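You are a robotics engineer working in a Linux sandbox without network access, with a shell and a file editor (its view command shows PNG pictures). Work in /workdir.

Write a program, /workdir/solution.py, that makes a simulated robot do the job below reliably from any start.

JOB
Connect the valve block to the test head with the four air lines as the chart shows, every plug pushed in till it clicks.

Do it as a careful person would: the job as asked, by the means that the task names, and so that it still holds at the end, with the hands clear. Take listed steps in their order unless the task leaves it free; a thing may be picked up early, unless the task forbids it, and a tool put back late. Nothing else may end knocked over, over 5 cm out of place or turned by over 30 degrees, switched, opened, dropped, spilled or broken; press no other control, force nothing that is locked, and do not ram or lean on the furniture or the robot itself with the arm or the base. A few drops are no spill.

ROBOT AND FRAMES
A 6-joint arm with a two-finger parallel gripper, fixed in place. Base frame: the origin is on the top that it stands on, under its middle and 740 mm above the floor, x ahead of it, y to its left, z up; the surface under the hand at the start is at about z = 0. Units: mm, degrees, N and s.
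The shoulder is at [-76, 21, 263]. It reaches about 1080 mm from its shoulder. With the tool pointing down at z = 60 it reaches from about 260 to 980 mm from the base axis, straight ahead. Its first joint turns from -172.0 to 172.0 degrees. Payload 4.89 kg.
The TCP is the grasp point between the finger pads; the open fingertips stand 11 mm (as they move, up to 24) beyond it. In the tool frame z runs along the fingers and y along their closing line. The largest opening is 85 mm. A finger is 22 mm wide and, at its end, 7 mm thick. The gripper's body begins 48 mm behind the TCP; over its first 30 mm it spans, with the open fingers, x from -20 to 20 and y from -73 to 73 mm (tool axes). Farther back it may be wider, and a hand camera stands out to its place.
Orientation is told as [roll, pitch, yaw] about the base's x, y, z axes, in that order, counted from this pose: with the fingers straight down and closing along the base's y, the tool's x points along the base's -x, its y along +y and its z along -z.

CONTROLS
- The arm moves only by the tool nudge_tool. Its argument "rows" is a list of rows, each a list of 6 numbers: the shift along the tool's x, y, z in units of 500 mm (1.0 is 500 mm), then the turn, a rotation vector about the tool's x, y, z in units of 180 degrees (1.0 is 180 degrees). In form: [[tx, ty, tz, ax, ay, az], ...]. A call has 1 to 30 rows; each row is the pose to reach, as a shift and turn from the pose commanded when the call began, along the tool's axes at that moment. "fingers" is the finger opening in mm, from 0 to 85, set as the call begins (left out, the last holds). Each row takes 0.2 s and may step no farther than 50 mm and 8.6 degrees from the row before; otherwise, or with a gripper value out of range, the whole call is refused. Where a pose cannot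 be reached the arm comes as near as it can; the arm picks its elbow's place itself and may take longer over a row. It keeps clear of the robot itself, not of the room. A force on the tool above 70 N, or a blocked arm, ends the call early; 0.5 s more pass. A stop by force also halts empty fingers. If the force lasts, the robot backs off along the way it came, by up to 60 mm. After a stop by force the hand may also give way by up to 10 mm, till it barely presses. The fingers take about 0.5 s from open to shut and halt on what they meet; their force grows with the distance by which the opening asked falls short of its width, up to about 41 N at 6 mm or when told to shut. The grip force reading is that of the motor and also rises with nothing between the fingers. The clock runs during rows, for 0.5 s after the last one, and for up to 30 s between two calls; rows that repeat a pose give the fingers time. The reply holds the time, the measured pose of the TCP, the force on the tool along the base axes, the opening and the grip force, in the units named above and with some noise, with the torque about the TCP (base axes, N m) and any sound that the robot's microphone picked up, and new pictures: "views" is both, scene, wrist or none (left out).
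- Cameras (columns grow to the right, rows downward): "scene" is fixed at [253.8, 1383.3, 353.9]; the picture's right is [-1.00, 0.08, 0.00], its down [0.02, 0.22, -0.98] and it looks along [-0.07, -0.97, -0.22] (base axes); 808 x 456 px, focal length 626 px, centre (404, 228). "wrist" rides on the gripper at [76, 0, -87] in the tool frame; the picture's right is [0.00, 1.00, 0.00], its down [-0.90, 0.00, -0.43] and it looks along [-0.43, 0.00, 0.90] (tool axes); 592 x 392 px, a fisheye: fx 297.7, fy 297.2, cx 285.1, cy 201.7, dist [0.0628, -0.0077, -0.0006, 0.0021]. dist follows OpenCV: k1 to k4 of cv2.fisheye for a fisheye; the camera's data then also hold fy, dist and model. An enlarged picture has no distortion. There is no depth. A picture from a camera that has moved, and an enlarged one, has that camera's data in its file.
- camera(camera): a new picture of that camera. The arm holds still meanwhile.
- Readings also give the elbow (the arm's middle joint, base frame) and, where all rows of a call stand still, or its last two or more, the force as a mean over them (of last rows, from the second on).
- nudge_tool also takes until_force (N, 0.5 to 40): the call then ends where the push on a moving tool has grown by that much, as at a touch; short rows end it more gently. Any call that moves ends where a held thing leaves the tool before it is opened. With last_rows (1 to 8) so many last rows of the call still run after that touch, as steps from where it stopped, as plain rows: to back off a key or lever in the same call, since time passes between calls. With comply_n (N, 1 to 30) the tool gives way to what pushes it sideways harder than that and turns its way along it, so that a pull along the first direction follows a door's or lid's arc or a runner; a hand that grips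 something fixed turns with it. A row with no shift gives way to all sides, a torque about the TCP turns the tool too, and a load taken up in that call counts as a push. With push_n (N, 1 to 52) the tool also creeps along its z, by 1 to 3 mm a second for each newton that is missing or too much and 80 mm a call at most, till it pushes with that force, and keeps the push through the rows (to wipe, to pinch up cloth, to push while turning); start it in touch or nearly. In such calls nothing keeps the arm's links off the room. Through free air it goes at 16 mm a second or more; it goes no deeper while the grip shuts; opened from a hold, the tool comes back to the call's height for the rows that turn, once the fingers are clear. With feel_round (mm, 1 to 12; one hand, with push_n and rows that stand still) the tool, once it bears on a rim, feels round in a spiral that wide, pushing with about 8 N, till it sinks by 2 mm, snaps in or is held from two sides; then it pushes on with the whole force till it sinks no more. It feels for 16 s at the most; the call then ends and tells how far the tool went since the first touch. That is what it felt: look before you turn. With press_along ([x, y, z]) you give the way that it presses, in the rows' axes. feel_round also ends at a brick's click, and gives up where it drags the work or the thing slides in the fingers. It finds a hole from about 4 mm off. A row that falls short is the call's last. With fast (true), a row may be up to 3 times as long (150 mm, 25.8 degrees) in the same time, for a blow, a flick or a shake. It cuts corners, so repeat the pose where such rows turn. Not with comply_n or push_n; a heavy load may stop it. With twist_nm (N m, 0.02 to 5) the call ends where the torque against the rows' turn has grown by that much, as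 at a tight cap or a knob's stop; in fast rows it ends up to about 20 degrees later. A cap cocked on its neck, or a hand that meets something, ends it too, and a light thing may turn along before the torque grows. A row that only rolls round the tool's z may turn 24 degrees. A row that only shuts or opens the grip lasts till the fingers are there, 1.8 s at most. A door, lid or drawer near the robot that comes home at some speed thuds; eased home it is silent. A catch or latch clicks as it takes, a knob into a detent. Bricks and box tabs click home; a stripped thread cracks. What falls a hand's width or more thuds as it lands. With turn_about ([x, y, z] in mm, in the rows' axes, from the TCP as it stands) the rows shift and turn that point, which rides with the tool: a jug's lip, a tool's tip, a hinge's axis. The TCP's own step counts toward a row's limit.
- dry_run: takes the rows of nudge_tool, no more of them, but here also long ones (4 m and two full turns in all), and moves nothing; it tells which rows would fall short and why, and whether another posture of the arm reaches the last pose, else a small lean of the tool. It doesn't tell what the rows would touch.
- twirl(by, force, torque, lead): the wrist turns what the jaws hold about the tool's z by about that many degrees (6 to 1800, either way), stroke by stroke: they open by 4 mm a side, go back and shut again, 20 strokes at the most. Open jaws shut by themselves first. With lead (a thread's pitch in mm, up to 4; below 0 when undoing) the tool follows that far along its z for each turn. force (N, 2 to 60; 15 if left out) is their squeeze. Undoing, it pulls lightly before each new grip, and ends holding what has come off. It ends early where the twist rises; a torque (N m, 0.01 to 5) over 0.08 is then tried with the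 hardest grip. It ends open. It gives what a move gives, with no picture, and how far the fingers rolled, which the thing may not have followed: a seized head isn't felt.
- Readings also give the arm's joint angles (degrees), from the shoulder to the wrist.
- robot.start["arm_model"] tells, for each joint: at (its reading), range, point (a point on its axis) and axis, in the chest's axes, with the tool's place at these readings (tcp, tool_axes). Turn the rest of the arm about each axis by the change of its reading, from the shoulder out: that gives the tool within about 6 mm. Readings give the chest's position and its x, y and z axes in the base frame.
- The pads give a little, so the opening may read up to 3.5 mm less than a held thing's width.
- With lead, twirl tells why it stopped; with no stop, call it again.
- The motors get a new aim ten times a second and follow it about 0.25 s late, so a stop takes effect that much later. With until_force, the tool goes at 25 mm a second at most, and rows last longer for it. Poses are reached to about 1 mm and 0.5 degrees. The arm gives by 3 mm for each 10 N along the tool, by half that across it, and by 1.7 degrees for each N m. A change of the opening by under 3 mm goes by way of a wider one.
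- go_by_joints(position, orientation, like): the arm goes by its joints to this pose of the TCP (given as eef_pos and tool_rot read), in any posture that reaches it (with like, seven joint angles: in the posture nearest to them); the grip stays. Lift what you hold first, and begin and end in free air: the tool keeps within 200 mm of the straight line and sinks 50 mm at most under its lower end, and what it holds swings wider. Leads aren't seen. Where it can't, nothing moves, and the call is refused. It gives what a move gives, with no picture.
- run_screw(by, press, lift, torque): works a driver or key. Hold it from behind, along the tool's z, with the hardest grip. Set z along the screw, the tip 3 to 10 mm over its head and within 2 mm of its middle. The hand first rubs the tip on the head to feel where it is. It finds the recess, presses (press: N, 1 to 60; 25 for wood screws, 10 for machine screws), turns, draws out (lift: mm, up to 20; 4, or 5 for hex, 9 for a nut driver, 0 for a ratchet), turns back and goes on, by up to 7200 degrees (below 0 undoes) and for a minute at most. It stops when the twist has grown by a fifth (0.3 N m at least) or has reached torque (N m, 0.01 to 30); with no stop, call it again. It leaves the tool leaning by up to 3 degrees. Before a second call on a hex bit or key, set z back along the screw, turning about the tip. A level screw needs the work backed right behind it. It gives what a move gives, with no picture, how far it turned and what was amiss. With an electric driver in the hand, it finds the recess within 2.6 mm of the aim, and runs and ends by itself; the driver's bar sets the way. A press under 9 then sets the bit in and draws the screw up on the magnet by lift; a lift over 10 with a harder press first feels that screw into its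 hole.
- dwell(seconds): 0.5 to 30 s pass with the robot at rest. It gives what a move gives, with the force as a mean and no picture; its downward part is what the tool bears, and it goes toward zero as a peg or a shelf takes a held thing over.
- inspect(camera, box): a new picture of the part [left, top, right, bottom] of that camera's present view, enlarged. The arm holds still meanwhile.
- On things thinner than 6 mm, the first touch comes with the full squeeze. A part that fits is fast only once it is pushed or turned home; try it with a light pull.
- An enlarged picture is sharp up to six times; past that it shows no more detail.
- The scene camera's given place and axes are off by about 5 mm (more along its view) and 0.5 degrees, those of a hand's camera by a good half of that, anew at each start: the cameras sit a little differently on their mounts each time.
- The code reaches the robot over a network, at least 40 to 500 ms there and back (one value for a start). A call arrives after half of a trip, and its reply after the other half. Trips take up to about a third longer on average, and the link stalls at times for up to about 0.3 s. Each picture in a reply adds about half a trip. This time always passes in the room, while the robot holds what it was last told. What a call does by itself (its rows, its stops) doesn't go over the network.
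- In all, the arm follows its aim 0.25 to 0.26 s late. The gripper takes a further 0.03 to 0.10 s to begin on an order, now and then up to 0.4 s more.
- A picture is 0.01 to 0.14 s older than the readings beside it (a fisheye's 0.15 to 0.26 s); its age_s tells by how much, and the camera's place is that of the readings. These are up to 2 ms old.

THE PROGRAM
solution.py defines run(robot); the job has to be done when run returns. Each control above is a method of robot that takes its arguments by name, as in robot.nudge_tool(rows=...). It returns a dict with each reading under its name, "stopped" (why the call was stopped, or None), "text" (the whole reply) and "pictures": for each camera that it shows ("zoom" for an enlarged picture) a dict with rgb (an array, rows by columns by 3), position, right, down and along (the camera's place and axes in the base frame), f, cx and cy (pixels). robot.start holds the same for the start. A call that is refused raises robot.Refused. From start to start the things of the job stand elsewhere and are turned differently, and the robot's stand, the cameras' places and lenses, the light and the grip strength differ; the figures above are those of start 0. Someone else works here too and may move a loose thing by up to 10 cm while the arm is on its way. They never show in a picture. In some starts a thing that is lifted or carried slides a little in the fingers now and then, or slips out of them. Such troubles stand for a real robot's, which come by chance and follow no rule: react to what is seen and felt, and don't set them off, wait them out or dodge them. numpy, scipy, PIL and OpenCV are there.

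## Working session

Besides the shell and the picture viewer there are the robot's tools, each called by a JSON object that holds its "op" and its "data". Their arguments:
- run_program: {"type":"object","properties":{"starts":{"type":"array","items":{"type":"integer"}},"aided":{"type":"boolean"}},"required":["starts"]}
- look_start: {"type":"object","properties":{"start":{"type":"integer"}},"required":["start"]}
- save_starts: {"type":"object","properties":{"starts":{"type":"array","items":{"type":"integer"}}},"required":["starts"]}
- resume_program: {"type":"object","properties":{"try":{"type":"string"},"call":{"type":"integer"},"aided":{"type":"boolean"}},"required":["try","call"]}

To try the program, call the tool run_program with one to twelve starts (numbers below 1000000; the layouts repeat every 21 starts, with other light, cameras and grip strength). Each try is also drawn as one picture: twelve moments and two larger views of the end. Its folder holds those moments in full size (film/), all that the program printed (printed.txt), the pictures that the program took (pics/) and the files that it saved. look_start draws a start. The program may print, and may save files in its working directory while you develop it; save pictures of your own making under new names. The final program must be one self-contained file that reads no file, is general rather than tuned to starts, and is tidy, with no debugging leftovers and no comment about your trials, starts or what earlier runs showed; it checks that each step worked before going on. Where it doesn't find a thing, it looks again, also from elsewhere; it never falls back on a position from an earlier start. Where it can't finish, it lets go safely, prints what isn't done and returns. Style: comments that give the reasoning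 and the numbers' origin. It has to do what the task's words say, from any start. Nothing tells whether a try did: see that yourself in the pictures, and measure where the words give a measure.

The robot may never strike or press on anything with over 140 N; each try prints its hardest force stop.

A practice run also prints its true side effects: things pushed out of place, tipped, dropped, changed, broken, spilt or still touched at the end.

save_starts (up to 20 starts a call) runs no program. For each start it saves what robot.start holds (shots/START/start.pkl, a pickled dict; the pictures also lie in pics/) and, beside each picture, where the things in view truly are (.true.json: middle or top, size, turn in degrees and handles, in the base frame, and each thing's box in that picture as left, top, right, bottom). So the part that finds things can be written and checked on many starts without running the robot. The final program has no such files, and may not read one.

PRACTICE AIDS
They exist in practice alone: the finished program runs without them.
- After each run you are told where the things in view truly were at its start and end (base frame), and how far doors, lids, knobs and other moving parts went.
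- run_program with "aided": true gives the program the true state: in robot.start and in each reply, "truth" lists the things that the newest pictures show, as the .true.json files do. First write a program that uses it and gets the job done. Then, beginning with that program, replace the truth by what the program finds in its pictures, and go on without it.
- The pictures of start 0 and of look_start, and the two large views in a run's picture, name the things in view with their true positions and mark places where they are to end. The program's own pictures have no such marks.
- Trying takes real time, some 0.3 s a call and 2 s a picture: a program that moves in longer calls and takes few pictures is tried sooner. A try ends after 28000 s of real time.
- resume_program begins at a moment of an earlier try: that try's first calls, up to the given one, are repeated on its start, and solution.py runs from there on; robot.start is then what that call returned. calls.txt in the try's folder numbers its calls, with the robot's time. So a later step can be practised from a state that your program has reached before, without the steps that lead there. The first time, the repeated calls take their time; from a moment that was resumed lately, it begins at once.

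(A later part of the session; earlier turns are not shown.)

```bash
cd /workdir && cat src/p7_job.py
```

```text
# ---------------------------------------------------------------- the job

PORT_NAMES = ([f"valve port {k}" for k in range(1, 5)]
              + [f"the head's {place} port" for place in ("first", "second", "third", "fourth")])
# Camera places and aims that show the bench in front of the blocks and behind them,
# and others for a line that those don't show.
SURVEY = (((-40, -250, 380), (-40, -100, 0)), ((150, 20, 400), (150, -10, 0)), ((340, -250, 380), (340, -100, 0)))
FARTHER = (((400, -420, 330), (480, -200, 0)), ((100, -400, 330), (100, -250, 0)),
           ((-200, -300, 330), (-280, -150, 0)), ((200, 170, 380), (200, 170, 0)))
# A port draws in a stem that is up to 1.6 mm off.  The fingers centre a plug sideways,
# so after a miss its height is the first thing to doubt.  Offsets (x, z) to try:
SEARCH = ((0, 0), (0, -2.2), (0, 2.2), (-2.2, 0), (2.2, 0), (0, -4.4), (0, 4.4),
          (-2, -2.2), (2, -2.2), (-2, 2.2), (2, 2.2))
MOST_STEPS = 60


class Job:
    def __init__(self, robot):
        self.arm = Arm(robot)
        self.room = Room(self.arm)
        self.planner = None
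        self.wiring = {}  # colour: (valve port, head port)
        self.seated = set()  # ports whose plug has clicked and is still home
        self.lines = {}
        self.efforts = [0] * 8  # steps taken for each port
        self.misses = [0] * 8  # failed grips and pushes since its line was last moved
        self.idle = 0  # rounds in a row in which nothing could be gripped
        self.random = np.random.default_rng(0)

    def prepare(self):
        self.arm.unfold()
        labels = measure_bench(self.arm, self.room, find_bench(self.arm, self.room))
        self.wiring = read_chart(self.arm, self.room, labels)
        self.planner = Planner(self.room)

    # ---- looking

    def sight(self, places, target, headings):
        view = self.room.look_from(places, target, headings)
        return [] if view is None else [Sight(view, self.room, self.arm.pose, 85)]

    def sights_of(self, target, headings):
        """Two views from near by, far enough apart to tell heights."""
        sights, ahead, side = [], direction(headings[0]), direction(headings[0] + 90)
        side = side * np.sign((self.arm.p - target) @ side + 1e-6)
        for sign in (1, -1):
            places = [target + height * (Z + sign * across * side - back * ahead) for height in (190, 260, 340)
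                      for across, back in ((0.3, 0.15), (0.05, 0.15), (0.55, 0.15), (0.3, 0.6), (-0.2, 0.6))]
            for earlier in sights:
                places = [p for p in places if norm(unit(p - target) - unit(earlier.view.pos - target)) > 0.33]
            sights += self.sight(places, target, headings)
        return sights

    def ends(self, line):
        """The line's known ends as (place, plug): those that are plugged in first, with no
        plug, then the loose plugs.  Failing these, the farthest point of its hose."""
        homes = [at_depth(port, HOME).middle for port in self.wiring[line.colour] if port in self.seated]
        plugs = [plug for plug in line.plugs if all(norm(plug.middle - home) > 20 for home in homes)]
        ends = [(home, None) for home in homes] + [(plug.middle, plug) for plug in plugs]
        return ends or [(line.points[norm(line.points - line.points.mean(0)).argmax()], None)]

    def survey(self):
        """Find all lines.  Where a plug is missing, look at the place where its hose ends."""
        sights = []
        for stations in (SURVEY[::1 if self.arm.p[0] < 150 else -1], FARTHER):
            for place, target in stations:
                place = place + self.random.uniform(-20, 20, 3)  # what one survey misses, the next may see
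                sights += self.sight(self.room.around(place), target, (90, 270))
            self.note_lines([Line(sights, colour, self.room) for colour in COLOURS])
            if len(self.lines) == 4:
                break
        for colour, line in list(self.lines.items()):
            ends = self.ends(line)
            if len(ends) == 1:
                end = line.course(ends[0][0])[-2]
                more = self.sights_of(np.append(end[:2], max(end[2], 0)), (90, 270, 180, 0))
                self.note_lines([Line(sights + more, colour, self.room)])

    def note_lines(self, lines):
        """A whole line has some 200 points; a few come from other colours blending where they cross."""
        self.lines.update({line.colour: line for line in lines})
        self.lines = {colour: line for colour, line in self.lines.items() if len(line.points) > 30}
        self.room.lines = {colour: line.balls() for colour, line in self.lines.items()}

    def look_closely(self, colour, thing, width, balls, heading):
        """A plug or a piece of hose measured from near by, and what lies round it; None if
        it isn't there any more."""
        sights = self.sights_of(thing.middle, (heading, heading + 40, heading - 40))
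        if len(sights) < 2:
            return None
        close = {c: Line(sights, c, self.room, near=thing.middle) for c in COLOURS}
        if width == PLUG_WIDTH:
            found = next((plug for plug in close[colour].plugs if norm(plug.middle - thing.middle) < 15), None)
        else:
            line = close.pop(colour)
            still_there = np.any(norm(line.points - thing.middle) < 4)
            found = line.piece(thing.middle) or (thing if still_there else None)
        if found is None:
            return None
        if width == HOSE_WIDTH:
            found.axis *= np.sign(found.axis @ thing.axis)
        # Two views can't tell the height of a hose that runs the way the camera has moved,
        # so what seems to be in the air counts only if the survey showed it too.
        near = np.concatenate([line.balls(but=found) for line in close.values()])
        near = near[(near[:, 2] < 15) | (cKDTree(balls[:, :3]).query(near[:, :3])[0] < 6)]
        # What the survey showed still counts, less its error of about 2 mm.
        return found, np.concatenate([balls - (0, 0, 0, 2), near])

    def check_ports(self):
        """Look at the plugs that have clicked, and strike off any that are no longer home."""
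        self.arm.heard.clear()
        for block in (range(4), range(4, 8)):
            doubtful = self.seated.intersection(block)
            for headings in ((90, 60, 120), (140, 40, 180)):
                sights = self.sights_of(PORTS[block].mean(0) - 30 * Y, headings) if doubtful else []
                for colour, ports in self.wiring.items():
                    for port in doubtful.intersection(ports):
                        home = at_depth(port, HOME)
                        plug = fit_plug(sights, colour, home.middle, home.axis)
                        seen = plug is not None and plug.misfit < 0.3
                        empty = any(ring_near(sight.view, PORTS[port], X) is not None for sight in sights)
                        # Pictures tell a plug's depth to about a mm; one that is loose stands 3 mm out or more.
                        if home.middle[1] - plug.middle[1] > 3 if seen else empty:
                            print(f"the {colour} plug has come out of {PORT_NAMES[port]}")
                            self.seated.remove(port)
                        if seen or empty:
                            doubtful.remove(port)

    # ---- choosing

    def balls_round(self, task):
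        return np.concatenate([self.room.balls(but=task.line.colour), task.line.balls(but=task.plug)])

    def least_room(self, task):
        """Fingers that brush a hose push it aside.  After a miss they are given more room,
        and when nothing else can be done, less."""
        return -0.5 + 1.5 * min(self.misses[task.port], 2) - 2.0 * self.idle

    def rough_pick(self, task):
        """A pick that looks possible in the survey's pictures, or None."""
        if task.plug is None or self.misses[task.port] >= 3:
            return None
        picks = self.planner.to_port(task, task.plug, self.balls_round(task), self.least_room(task) - 1, False)
        return next(picks, None)

    def loose_lines(self, but):
        return [line for colour, line in self.lines.items()
                if line is not but and not self.seated.issuperset(self.wiring[colour])]

    def jostling(self, task, shapes):
        """How much the other loose lines are upset if this one takes these shapes in turn."""
        harm = 0.0
        for other in self.loose_lines(but=task.line):
            # A line that lies in front is pushed toward the edge, unless this one rides over it.
            lying = other.points[other.points[:, 2] < 12]
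            before, after = (front_of(points, lying[:, 0]) for points in (task.course, shapes))
            pushed = (lying[:, 1] < before + 3) & (before < np.inf) & (after - HOSE_WIDTH < lying[:, 1])
            push = 0.2 * (lying[pushed, 1] - after[pushed]) + 2 * np.maximum(TABLE_FRONT + 90 - after[pushed], 0)
            harm += push.max(initial=0) * (0.2 if task.line.lies_on(other) else 1)
            # A line that lies on this one is dragged along.
            under = [norm(shapes[0] - place).argmin() for place in other.lies_on(task.line)]
            harm += 0.3 * norm(shapes[:, under] - shapes[0, under]).max(initial=0)
            # A plug under a hose can't be gripped.
            harm += sum(20 for plug in other.plugs if plug.middle[2] < 25 and norm(shapes[-1] - plug.middle).min() < 30)
        return harm

    def tows(self, task):
        """The ways to tow this end.  The more steps it has taken already, the more freely they are chosen."""
        freedom = 6.0 * max(self.efforts[task.port] - 1, 0)
        return self.planner.tows(task, self.least_room(task) + 0.5,
                                 lambda shapes: 0.5 * self.jostling(task, shapes) - freedom * self.random.random())

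    def harm(self, task):
        """What doing this task and then the line's other end would make harder, in the units of `cost`."""
        shapes, harm = task.outcome(), 0.0
        if not task.tied:
            # A hose that is pushed along bows out, and the other end has to be gripped next.
            room = min(task.course[:, 1].min(), TABLE_FRONT + 50)
            harm += 4 * max(room - shapes[..., 1].min(), 0)
            course = ndimage.zoom(shapes[-1, ::-1], (56 / 15, 1), order=1)
            harm += 0.8 * (40 - self.planner.openness(course[:1], self.room.balls(but=task.line.colour))[0])
            second = Task(task.line, sum(self.wiring[task.line.colour]) - task.port, None, course, True)
            shapes = np.concatenate([shapes, second.outcome()[:, ::-1]])
        return harm + self.jostling(task, shapes)

    def tasks_of(self, line):
        """The line's loose ends, each with its port.  The left end goes to the valve block;
        of a line that is bent to a U, the end that is on the left once the U faces the ports."""
        ports = [port for port in self.wiring[line.colour] if port not in self.seated]
        ends = self.ends(line)[:2]
        course = line.course(*(place for place, _ in ends))
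        sides = [(ends[1][1] if len(ends) == 2 else None, course[::-1]), (ends[0][1], course)][:len(ports)]
        sides.sort(key=lambda side: (coil(side[1]) < 0, 2 * side[1][0, 0] - side[1][5, 0]))
        return [Task(line, port, *side, len(ports) == 1) for port, side in zip(ports, sides)]

    def cost(self, task):
        """The lower, the sooner.  A plug that needs a tow first costs about 50 more.

        A line that is plugged in at both ends makes a U that reaches to the table's front
        edge and pushes loose lines off it.  So the lines are taken from the front to the
        back, each at both ends before the next, unless that does more harm.  Before that,
        plugs are brought out of places where they would be shut in, upper lines first.
        Most urgent is a line that could fall, by sliding or by springing open."""
        if task.slipping():
            cost = -500
        elif task.shut_in():
            under = any(other.lies_on(task.line) for other in self.loose_lines(but=task.line))
            cost = -400 if task.wound() else -190 if under else -240
        else:
            cost = self.harm(task) + 0.3 * np.median(task.course[:, 1]) - 40 * task.tied
        near_edge = np.clip(TABLE_FRONT + 70 - task.course[:, 1].min(), 0, 60)
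        return cost - 1.5 * near_edge + 30 * self.efforts[task.port]

    def tasks(self):
        """What could be done next, the cheapest first."""
        tasks = [(self.cost(task), task) for line in self.lines.values() for task in self.tasks_of(line)]
        # A tow adds to the cost, the more the poorer it is.  It takes long to plan,
        # so that is done only for tasks that could still come first.
        priced = []
        for cost, task in sorted(tasks, key=lambda pair: pair[0]):
            if self.rough_pick(task) is None:
                cost += 40
                if all(cost < other for other, _ in priced):
                    cost += 2 * max(20 - next((tow.score for tow, _ in self.tows(task)), -100), 0)
            priced.append((cost, task))
        self.dev_costs = priced  # DEV
        return [task for _, task in sorted(priced, key=lambda pair: pair[0])]

    # ---- handling

    def grip(self, picks, width):
        """Grip by the first of these picks that the arm can get to.  Returns the pick; False
        if the fingers don't get hold of a thing this wide; None if the arm gets to none."""
        arm = self.arm
        for pick in picks:
            way = self.room.way_to(backed_off(pick.pose, 35), pick.opening)
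            if way is None or not arm.robot_allows(way + [pick.pose] + pick.path):
                continue
            if arm.follow(way, fingers=pick.opening) and arm.go(*backed_off(pick.pose, 17)):
                arm.feel([pick.pose], 5, 5.0)
                if norm(arm.p - pick.pose[0]) < 2.5:
                    arm.go(fingers=0, hold=2)
                    if self.holds(width):
                        return pick
            self.let_go(pick.opening)
            return False
        return None

    def holds(self, width):
        return width - 3.5 < self.arm.gap < width + 1.5

    def let_go(self, opening=RELEASE):
        self.arm.go(fingers=max(opening, self.arm.gap), hold=2)
        self.arm.go(*backed_off(self.arm.pose, 45))

    def tip_in_hand(self, colour, plug, port):
        """The place of the held plug's tip in the tool's axes, from a picture of it in front
        of its port; `plug` tells how it was gripped.  None if no plug of this colour is there."""
        arm = self.arm
        view = arm.look()
        held = Plug(arm.p + arm.R @ plug.middle, arm.R @ plug.axis)
        pixels = view.project([held.middle - 25 * Y, PORTS[port], held.middle + 12 * X, held.middle - 12 * X])
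        seen = slip_seen(arm.view(arm.zoom("wrist", arm.picture, pixels, 12, 100)), colour, held)
        if seen is None:
            return None
        # The shaded edge reads 0.9 mm short, give or take 0.6.  A plug slides along its
        # axis (some 4 mm) more readily than it sits too high or low (1.5 mm).
        slip, across = seen[0] + 0.9, seen[1]
        share = across * (0, 4.0 ** 2, 1.5 ** 2)
        return plug.middle + STEM_END * plug.axis + (abs(slip) > 1.5) * slip * share / (share @ across) @ arm.R

    def push_in(self, port, tip, R):
        """Push the held plug into its port; True once it has clicked.  `tip` is its tip in
        the tool's axes, R the hand's orientation."""
        arm = self.arm

        def place(depth):
            return PORTS[port] + aside + depth * Y - R @ tip

        def depth():
            return (arm.p + arm.R @ tip)[1]

        def push(force):
            """The arm gives by about 3 mm, so it aims that much beyond home."""
            arm.go(place(HOME + 4), R, step=1.0, until_force=force, hold=2)

        def clicked():
            return any("snap" in sound for sound in arm.heard[heard:])

        aside, heard = np.zeros(3), len(arm.heard)
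        arm.go(place(-9), R)
        for x, z in SEARCH:
            aside = x * X + z * Z
            if not (arm.go(place(-3), R, step=10.0) and self.holds(PLUG_WIDTH)):
                break
            # The latch takes 9 to 13 N; over 20 N the plug slides in the fingers.
            for force in (13, 20, 20):
                before = depth()
                push(force)
                if clicked():
                    return True
                if depth() < 2 or (force == 20 and depth() < before + 1.5):
                    break
            # Nearly home but no click: it is held askew, or has slid back so that the fingers
            # meet the block first.  A new grip farther back mends both.
            if depth() > 7:
                arm.go(arm.p - 1.0 * Y, R)
                arm.go(fingers=PLUG_WIDTH + 5, hold=2)
                arm.go(arm.p - 5 * Y, R)
                arm.go(fingers=0, hold=2)
                if self.holds(PLUG_WIDTH) and not clicked():
                    push(20)
                if clicked():
                    return True
                break
            arm.go(place(-5), R, step=5.0)
        arm.go(place(LINED_UP), R, step=10.0)
        return False

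    def connect(self, task):
        """Pick the plug up and push it in; None if it turns out that it can't be gripped."""
        arm, colour, port = self.arm, task.line.colour, task.port
        pick = self.rough_pick(task)
        if pick is None:
            return None
        seen = self.look_closely(colour, task.plug, PLUG_WIDTH, self.balls_round(task), hand_angles(pick.pose[1])[0])
        pick = seen and self.grip(self.planner.to_port(task, *seen, self.least_room(task)), PLUG_WIDTH)
        if not pick:
            return None if seen and pick is None else False
        # The fingers centre the plug between them.
        plug = Plug((seen[0].middle - arm.p) @ arm.R * (1, 0, 1), unit(seen[0].axis @ arm.R * (1, 0, 1)))
        if arm.follow(pick.path, step=20.0):
            tip = self.tip_in_hand(colour, plug, port)
            if tip is not None and self.push_in(port, tip, pick.path[-1][1]):
                self.seated.add(port)
                print(f"the {colour} plug has clicked into {PORT_NAMES[port]}")
            elif self.holds(PLUG_WIDTH):  # let go here, the hose would spring away
                arm.follow(pick.path[::-1] + [raised(pick.pose, 10)], step=20.0)
        self.let_go()
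        return port in self.seated

    def tow(self, task):
        """Bring a plug into the open; None if no way is found."""
        colour, least, tried = task.line.colour, self.least_room(task), []
        for tow, pick in self.tows(task):
            if len(tried) >= 3:
                break
            if any(tow.thing is thing for thing in tried) or not any(self.planner.to_drop(tow, [pick], colour)):
                continue
            tried.append(tow.thing)
            seen = self.look_closely(colour, tow.thing, tow.width, tow.balls, hand_angles(pick.pose[1])[0])
            if seen is None:
                continue
            self.dev_tow(task, tow)  # DEV
            tow = dataclasses.replace(tow, thing=seen[0], balls=seen[1])
            pick = self.grip(self.planner.to_drop(tow, self.planner.tow_picks(tow, least), colour), tow.width)
            if pick:
                # Seated plugs come out at 9 N, so the tow ends where the hose snags.
                if not self.arm.feel(pick.path, 9, 20.0) and self.holds(tow.width):
                    self.arm.feel([raised(pick.pose, 12)], 9, 20.0)
                self.let_go(pick.opening)
                print(f"the {colour} line has been moved to free its plug")
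            if pick is not None:
                return bool(pick)
        return None

    def step(self):
        """Look, and work on the most pressing task that can be worked on; False if there is none."""
        self.survey()
        if any(len(self.ends(line)) > 2 for line in self.lines.values()):
            self.check_ports()
        for task in self.tasks():
            done = self.connect(task)
            if done is None:
                done = self.tow(task)
                if done:
                    self.misses[task.port] = 0
            self.efforts[task.port] += 1
            self.misses[task.port] += done is False
            if done is not None:
                return True
        return False

    def work(self):
        for _ in range(MOST_STEPS):
            # A plug that comes out pops.
            if len(self.seated) == 8 or any("pop" in sound for sound in self.arm.heard):
                self.check_ports()
            if len(self.seated) == 8:
                return
            try:
                self.idle = 0 if self.step() else self.idle + 1
            except (self.arm.robot.Refused, ValueError, IndexError) as error:  # or pictures that make no sense
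                print(f"a step has been given up: {error}")
                self.withdraw()
                self.idle += 1
            if self.idle >= 5:
                raise Trouble("no plug is left that can be seen and gripped")
        raise Trouble("too many steps have failed")

    def withdraw(self):
        """Let go of whatever is held, and leave the hand high over the bench."""
        if self.arm.gap < RELEASE:
            self.let_go()
        if self.arm.p[2] < 150:
            self.arm.go(self.arm.p + (150 - self.arm.p[2]) * Z)

    def report(self):
        if not self.wiring:
            print("not done: no line is connected")
        for colour, ports in self.wiring.items():
            for port in set(ports) - self.seated:
                print(f"not done: the {colour} line isn't in {PORT_NAMES[port]}")
        if len(self.seated) == 8:
            print("all four lines are connected as the chart shows")


def run(robot):
    job = Job(robot)
    try:
        job.prepare()
        job.work()
    except (Trouble, robot.Refused) as trouble:
        print(f"stopped: {trouble}")
    job.withdraw()
    job.report()
```

```bash
cd /workdir && cat src/p2_room.py src/p3_bench.py
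```

```text
# ---------------------------------------------------------------- keeping clear

# The fixed hardware as boxes (x, y and z from .. to), measured from pictures.
BLOCKS = np.array([
    [-42, 162, -2, 60, 0, 6], [188, 392, -2, 60, 0, 6],            # foot plates
    [-22, 142, 0, 55, 0, 76], [-60, -22, 18, 38, 32, 50],          # valve block, silencer
    [-15, 135, 13, 58, 76, 99], [-15, 135, 31, 58, 99, 116],       # valves with their buttons, coils
    [208, 375, 0, 58, 0, 76], [224, 358, 7, 53, 76, 94],           # head block, plates
    [266, 316, 8, 52, 94, 138], [247, 348, 4, 56, 136, 161],       # swivel, arm
    [346, 422, 10, 52, 132, 164], [279, 305, 17, 44, 161, 177]], float)  # jaws, knob
# The robot's own stand, in its base frame: plate, foot, first joint, post.
STAND = np.array([[-140, 145, -210, 110, 65, 100], [-100, 110, -150, 80, 0, 65],
                  [-20, 140, -80, 80, 100, 330], [-135, -65, -190, -120, 0, 1500]], float)
TABLE_FRONT, TABLE_LEFT, TABLE_RIGHT = -258.0, -430.0, 760.0
TABLE = np.array([[TABLE_LEFT - 20, TABLE_RIGHT + 40, TABLE_FRONT - 4, 500, -90, 0]])  # with its apron
WRIST_RADII = np.array([52, 55, 65, 80, 80])  # of the housings, from the hand to the forearm
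TIP, HALF_PAD = 24.0, 11.0  # the shut fingers' reach beyond the TCP, and half their width


def box_distance(points, boxes):
    """Each point's distance from the nearest box; below 0 inside one."""
    sides, p = boxes.T[:, :, None].astype(np.float32), points.reshape(-1, 3).T[:, None].astype(np.float32, order="C")
    out = np.maximum(sides[::2] - p, p - sides[1::2])
    d = np.sqrt((np.maximum(out, 0) ** 2).sum(0)) + np.minimum(out.max(0), 0)
    return d.min(0).reshape(points.shape[:-1])


def hand_boxes(gap):
    """The hand in its own axes, at this opening; the first six are the tapered fingers."""
    g = gap / 2
    tip = np.interp(gap, [0, 14, 30, 60, 85], [24, 24, 23.2, 19, 12])
    return np.array([
        [-11, 11, g, g + 7, tip - 7, tip], [-11, 11, -g - 7, -g, tip - 7, tip],
        [-11, 11, g, g + 10, tip - 15, tip - 7], [-11, 11, -g - 10, -g, tip - 15, tip - 7],
        [-11, 11, g, g + 14.5, -22, tip - 15], [-11, 11, -g - 14.5, -g, -22, tip - 15],
        [-15, 15, -g - 33, g + 33, -35, -22], [-18, 18, -g / 2 - 49, g / 2 + 49, -52, -35],  # linkage
        [-20, 20, -g / 5 - 65, g / 5 + 65, -78, -52],
        [-32, 32, -45, 45, -100, -78], [-38, 38, -38, 38, -200, -100],         # body
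        [-56, -30, -18, 18, -129, -84], [30, 100, -13, 13, -123, -85]], float)  # socket, camera


@functools.lru_cache(None)
def hand_points(gap):
    """Points along the edges of the hand's boxes."""
    points = []
    for box in hand_boxes(gap):
        ticks = [np.linspace(a, b, int((b - a) / 18) + 2) for a, b in box.reshape(3, 2)]
        grid = np.stack(np.meshgrid(*ticks), -1).reshape(-1, 3)
        points.append(grid[((grid == box[::2]) | (grid == box[1::2])).sum(1) >= 2])
    return np.concatenate(points)


def from_edge(places):
    """How far places are inside the table's open edges."""
    x, y = places[..., 0], places[..., 1]
    return np.minimum(y - TABLE_FRONT, np.minimum(x - TABLE_LEFT, TABLE_RIGHT - x))


def over_table(p, R, gap):
    """The hand's distance from the table."""
    return box_distance(p + hand_points(round(gap)) @ R.T, TABLE).min()


class Room:
    """What the arm has to keep clear of, and ways round it."""

    def __init__(self, arm):
        self.arm = arm
        self.chart = None  # (origin, axes, box), once it is found
        self.lines = {}  # for each colour balls (x, y, z, radius) along the line, as last seen
        self.margin = 50.0  # until the blocks are measured from near by

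    def distance(self, points):
        """From the fixed things, the table apart."""
        d = np.minimum(box_distance(points, BLOCKS), box_distance(self.arm.to_base(points), STAND))
        if self.chart is not None:
            origin, axes, box = self.chart
            d = np.minimum(d, box_distance((points - origin) @ axes, box))
        return d

    def clearance(self, p, R, gap):
        """The least distance of hand and wrist from the fixed things; -inf out of reach."""
        found = self.arm.solve(p, R)
        if found is None:
            return -np.inf
        wrist = np.minimum(self.distance(found[1]), found[1][:, 2]) - WRIST_RADII
        return min(self.distance(p + hand_points(round(gap)) @ R.T).min(), wrist.min())

    def balls(self, but=None):
        return np.concatenate([np.zeros((0, 4))] + [b for colour, b in self.lines.items() if colour != but])

    def passable(self, path, gap, carrying=None):
        """Whether the hand keeps its margin from everything along the path, or near
        the path's ends at least as far as it is there.  `carrying` is the colour of a
        line in the hand and points on it, in the hand's axes."""
        if not self.arm.joints_allow(path[1:]):
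            return False
        colour, load = carrying or (None, None)
        balls = self.balls(but=colour)

        def room_at(p, R):
            near = balls[norm(balls[:, :3] - p) < 200]
            d = np.min(box_distance((near[:, :3] - p) @ R, hand_boxes(gap)) - near[:, 3],
                       initial=min(self.clearance(p, R, gap), over_table(p, R, gap)))
            return d if load is None else min(d, self.distance(p + load @ R.T).min())

        path = spaced(path, 20.0, 8.0)
        ends = [(p, room_at(p, R) - 2) for p, R in (path[0], path[-1])]
        for p, R in path[1:]:
            needed = min([self.margin] + [d + 0.1 * max(norm(p - end) - 40, 0) for end, d in ends if d > -np.inf])
            if room_at(p, R) < needed:
                return False
        return True

    def ways(self, start, end, gap, spin=None, carrying=None):
        """Clear paths between two poses, the lowest and most direct first."""
        lowest = min(start[0][2], end[0][2])
        for bulge, height in itertools.product((0, 90, 180), [0] + [h for h in (125, 170, 230, 320) if h > lowest]):
            path = self.arm.route(start, end, height, bulge, spin)
            if self.passable(path, gap, carrying):
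                yield path[1:]

    def way_to(self, pose, gap):
        """A clear path of the empty hand from where it is to this pose, or None."""
        if self.clearance(*pose, gap) < 3:
            return None
        for path in itertools.islice(self.ways(self.arm.pose, pose, max(gap, self.arm.gap)), 6):
            if self.arm.robot_allows(path):
                return path
        return None

    def look_from(self, places, target, headings, gap=85):
        """Take a picture of `target` from the first of these camera places that the
        hand can get to; None if there is none."""
        for place, heading in itertools.product(places, headings):
            way = np.asarray(target, float) - place
            # The fingers cover the picture from 10 degrees beyond its middle, which is
            # itself 25 degrees beyond their direction: aim the fingers 20 degrees short.
            lean = np.degrees(np.arctan2(way @ direction(heading), -way[2])) - 20
            pose = self.arm.camera_pose(place, heading, lean)
            clear = min(self.clearance(*pose, gap), over_table(*pose, gap)) > self.margin
            path = self.way_to(pose, gap) if clear else None
            if path is not None:
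                return self.arm.look(path, fingers=gap)
        return None

    def around(self, place, reach=160):
        """This camera place, and then others near it for when it is out of reach."""
        out = unit((place - self.arm.from_base(self.arm.kinematics.shoulder)) * (1, 1, 0))
        shifts = [a * out + b * Z for a in (0, 0.3, -0.3, 0.6, -0.6, 1, -1) for b in (0, -0.3, -0.6)]
        return [place + reach * s for s in sorted(shifts, key=norm)]


# ---------------------------------------------------------------- the ports

# The hardware, measured from pictures: two blocks side by side, each with four
# ports 40 mm apart and 40 mm above the table; a port is a blue ring.
PORT_X = np.array([0, 40, 80, 120, 230, 270, 310, 350], float)
PORT_Z = 40.0
PORTS = np.array([[x, 0, PORT_Z] for x in PORT_X])
RING_RADIUS, BORE_RADIUS = 7.7, 4.3
COLOURS = ("red", "yellow", "green", "blue")


def balanced(rgb):
    """The picture with its cast taken out: most of any view is grey bench or wall."""
    image = rgb.astype(np.float32)
    flat = image[::4, ::4].reshape(-1, 3) + 1
    light = flat.sum(1)
    flat = flat[(light > 0.6 * np.percentile(light, 80)) & (flat.max(1) < 250)]
    if len(flat) < 50:
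        return image
    cast = np.median(flat / flat.mean(1, keepdims=True), 0)
    return image / np.clip(cast, 0.75, 1.3).astype(np.float32)


def colourfulness(image):
    """For each line colour, how strongly each pixel has it: 0 grey, about 0.5 pure."""
    r, g, b = np.moveaxis(image, -1, 0)
    light = image.max(-1) + 25  # keeps the grain of dark parts from counting
    return {"red": (r - g - 1.0 * np.abs(g - b)) / light,
            "yellow": (np.minimum(g - b, 2.0 * (g - b) - (r - g)) - 2.0 * np.maximum(g - r, 0)) / light,
            "green": np.minimum(g - r, 2.0 * (g - b)) / light,
            "blue": np.minimum(b - r, 2.0 * (b - g)) / light}


def blue_rings(view):
    """Pixels at the middles of blue rings with a dark hole."""
    blue = colourfulness(balanced(view.rgb))["blue"]
    grey = view.rgb.mean(2)
    found = []
    for level in (0.18, 0.28, 0.38):
        labels, _ = ndimage.label(blue > level, np.ones((3, 3)))
        for k, box in enumerate(ndimage.find_objects(labels)):
            ring = labels[box] == k + 1
            disc = ndimage.binary_fill_holes(ring)
            hole = disc & ~ring
            if hole.sum() < 3 or not 0.04 < hole.sum() / disc.sum() < 0.6 or disc.mean() < 0.5:
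                continue
            corner = np.array([box[1].start, box[0].start])
            middle, inner = (np.argwhere(m).mean(0)[::-1] for m in (disc, hole))
            centred = norm(middle - inner) < 0.15 * np.sqrt(disc.sum())
            dark = grey[box][hole].min() < np.median(grey[box][ring])
            if centred and dark and all(norm(corner + middle - f) > 4 for f in found):
                found.append(corner + middle)
    return np.array(found).reshape(-1, 2)


def port_places(bench):
    """The eight ports for bench = (x, y, z of the first port, heading of the row)."""
    return bench[:3] + PORT_X[:, None] * direction(bench[3])


def match_ports(view, rings):
    """The bench whose row of ports explains most of the rings, or None."""
    rings = rings[view.rays(rings)[:, 2] < -0.05]
    points = view.on_plane(rings, PORT_Z)
    best = (0, 0, None)
    for a, b in itertools.permutations(range(len(rings)), 2):
        along = points[b] - points[a]
        if np.cross(along, points[a] - view.pos)[2] <= 0:  # ports are seen from the front
            continue
        for i, j in itertools.combinations(range(8), 2):
            scale = norm(along) / (PORT_X[j] - PORT_X[i])
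            if j - i < 3 or not 0.88 < scale < 1.12:
                continue
            places = points[a] + (PORT_X - PORT_X[i])[:, None] * unit(along) * scale
            miss = norm(view.project(places)[:, None] - rings) * view.pixel_size(places)[:, None]
            hit = miss.min(1) < 3.0
            if (hit.sum(), -miss.min(1)[hit].sum()) > best[:2]:
                guess = np.array([*places[0], heading_of(along)])
                best = (hit.sum(), -miss.min(1)[hit].sum(), (guess, hit, rings[miss.argmin(1)]))
    if best[0] < 6:
        return None
    guess, hit, seen = best[2]

    def misfit(bench):
        pixels = (view.project(port_places(bench)) - seen)[hit]
        return np.append(pixels.ravel(), (bench[2] - PORT_Z) / 20)

    return least_squares(misfit, guess).x


def scan_for_ports(arm, camera, picture, share):
    """The row of ports to about 2 cm, from enlarged parts of a camera's view, each this
    share of its width; None if it isn't there."""
    size = np.array(picture["rgb"].shape[1::-1])
    tiles = itertools.product(np.linspace(0.2, 0.8, 5), np.linspace(0.3, 0.7, 3))
    for tile in sorted(tiles, key=lambda t: norm(np.array(t) - (0.5, 0.55))):
        view = View(arm.zoom(camera, picture, size * np.array([tile]), 0, share * size))
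        bench = match_ports(view, blue_rings(view))
        if bench is not None:
            return bench
    return None


def find_bench(arm, room):
    """The row of ports, roughly.  Hoses can hide it from the fixed camera; then the hand's
    camera looks where that one aims, from its side of the bench and high over the chart."""
    picture = arm.robot.start["pictures"]["scene"]
    bench = scan_for_ports(arm, "scene", picture, 0.38)
    if bench is not None:
        return bench
    fixed = View(picture)
    aim = fixed.on_plane(fixed.centre, 110.0) * (1, 1, 0)
    for ahead, aside in itertools.product((0, -150, 150), (-45, 45, 0)):
        heading = heading_of(fixed.axes[2]) + aside
        target = aim + ahead * direction(heading)
        places = [target - back * direction(heading) + 450 * Z for back in (330, 250, 170)]
        if room.look_from(places, target, (heading, heading - 20, heading + 20)) is not None:
            bench = scan_for_ports(arm, "wrist", arm.picture, 0.45)
            if bench is not None:
                return bench
    raise Trouble("neither camera finds the ports")


def ring_near(view, place, along, reach=4.0):
    """The pixel at the middle of the port ring within `reach` of `place`, or None."""
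    step, half = 0.25, RING_RADIUS + 2.5
    corners = place + (half + reach) * np.array([along + Z, along - Z, Z - along, -along - Z])
    if not view.inside(view.project(corners)).all():
        return None
    image, _, _ = view.patch(place, along, Z, (half + reach,) * 2, step)
    blue = image[..., 2] - image[..., 0]
    grid = np.arange(-half, half + 1e-6, step)
    r = np.hypot(*np.meshgrid(grid, grid))
    model = ((r > BORE_RADIUS) & (r < RING_RADIUS)).astype(np.float32)
    model = cv2.GaussianBlur(model, (0, 0), max(0.9 * view.pixel_size(place), 0.4) / step)
    fit = cv2.matchTemplate(blue, model, cv2.TM_CCOEFF_NORMED)
    j, i = np.unravel_index(fit.argmax(), fit.shape)
    if fit[j, i] < 0.8 or min(i, j) == 0 or max(i, j) == len(fit) - 1:
        return None

    def peak(a, b, c):
        return 0.5 * (a - c) / (a - 2 * b + c)

    right = (i + peak(*fit[j, i - 1:i + 2])) * step - reach
    down = (j + peak(*fit[j - 1:j + 2, i])) * step - reach
    return view.project(place + right * along - down * Z)


def between_fingers(mount, views):
    """The pixel midway between the open fingers, where their outlines mirror each other.
    They are the only thing that is dark in all the views."""
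    step, reach = 0.25, 48
    light = np.max([view.moved(mount.pos, mount.axes).patch(HALF_PAD * X, Y, Z, (70, 16), step)[0].mean(2)
                    for view in views], 0)
    dark = np.clip(2.8 - 4 * light / np.percentile(light, 80), 0, 1).astype(np.float32)
    fit = cv2.matchTemplate(dark, dark[:, ::-1][:, reach:-reach].copy(), cv2.TM_CCOEFF_NORMED)[0]
    return mount.project(HALF_PAD * X + (fit.argmax() - reach) * step / 2 * Y) if fit.max() > 0.8 else None


def fit_bench(bench, views, mount, middle):
    """The bench and the hand camera's mounting error that best explain the rings in these
    views and the pixel `middle` between the fingers; also each ring's misfit in mm."""
    x = np.concatenate([bench, np.zeros(6)])
    for reach in (8.0, 3.0):
        seen = []
        for view in views:
            for k, place in enumerate(port_places(x[:4])):
                pixel = ring_near(view.corrected(x[4:]), place, direction(x[3]), reach)
                if pixel is not None:
                    seen.append((view, k, pixel, view.pixel_size(place)))
        if len(seen) < 4:
            raise Trouble("the hand's camera doesn't see the ports")

        def misfit(x):
            places = port_places(x[:4])
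            off = [(v.corrected(x[4:]).project(places[k]) - pixel) * size for v, k, pixel, size in seen]
            aside = 0 if middle is None else (mount.corrected(x[4:]).project(HALF_PAD * X) - middle)[0]
            # A ring is good to 0.2 mm; the mount is off by about 3 mm and 0.3 degrees.
            return np.concatenate(off + [0.2 * x[4:7] / 3.0, 0.2 * x[7:] / 0.3, [x[2] - PORT_Z, 0.5 * aside]])

        fit = least_squares(misfit, x, loss="soft_l1", f_scale=0.3)
        x = fit.x
    return x[:4], x[4:], norm(fit.fun[:-8].reshape(-1, 2))


def use_bench(arm, bench):
    arm.set_frame(bench[:3] * (1, 1, 0), turn(Z, bench[3]))


def measure_bench(arm, room, bench):
    """Set up the bench frame; return close views of the ports' labels.

    The ports are seen from several sides, which also shows how the hand's camera
    sits on its mount."""
    use_bench(arm, bench)
    middle = np.array([175, 0, PORT_Z])
    for place in ((175, -340, 290), (175, -300, 380), (100, -380, 250)):
        view = room.look_from(room.around(np.array(place)), middle, (90, 70, 110))
        if view is None:
            continue
        ends = view.project([(-70, -30, 0), (420, -30, 0), (-70, 30, 80), (420, 30, 80)])
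        close = arm.raw_view(arm.zoom("wrist", arm.picture, ends, 0, 100))
        bench = match_ports(close, blue_rings(close))
        if bench is not None:
            break
    else:
        raise Trouble("the hand's camera doesn't find the ports")
    use_bench(arm, bench)
    room.margin = 25.0
    views, labels = [arm.raw_view(arm.picture)], []
    for place, heading, labelled in (
            ((330, -230, 210), 125, None), ((290, -210, 180), 90, 290), ((190, -130, 270), 90, None),
            ((60, -210, 180), 90, 60), ((20, -230, 210), 60, None),
            ((230, -280, 200), 90, 290), ((120, -280, 200), 90, 60)):
        view = room.look_from(room.around(np.array(place), 80), middle, (heading, heading - 15, heading + 15))
        if view is None:
            continue
        views.append(arm.raw_view(arm.picture))
        if labelled is not None:
            block = view.project([(labelled - 90, 0, 25), (labelled + 90, 0, 80)])
            labels.append(arm.raw_view(arm.zoom("wrist", arm.picture, block, 0, 50)))
        if len(views) >= 6 and len(labels) >= 2:
            bench, error, misses = fit_bench(bench, views + labels, arm.mount, between_fingers(arm.mount, views))
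            if (misses < 0.6).sum() >= 24:
                use_bench(arm, bench)
                arm.camera_error, room.margin = error, 15.0
                return [arm.rectified(view) for view in labels]
    raise Trouble("the pictures of the ports don't agree")
```

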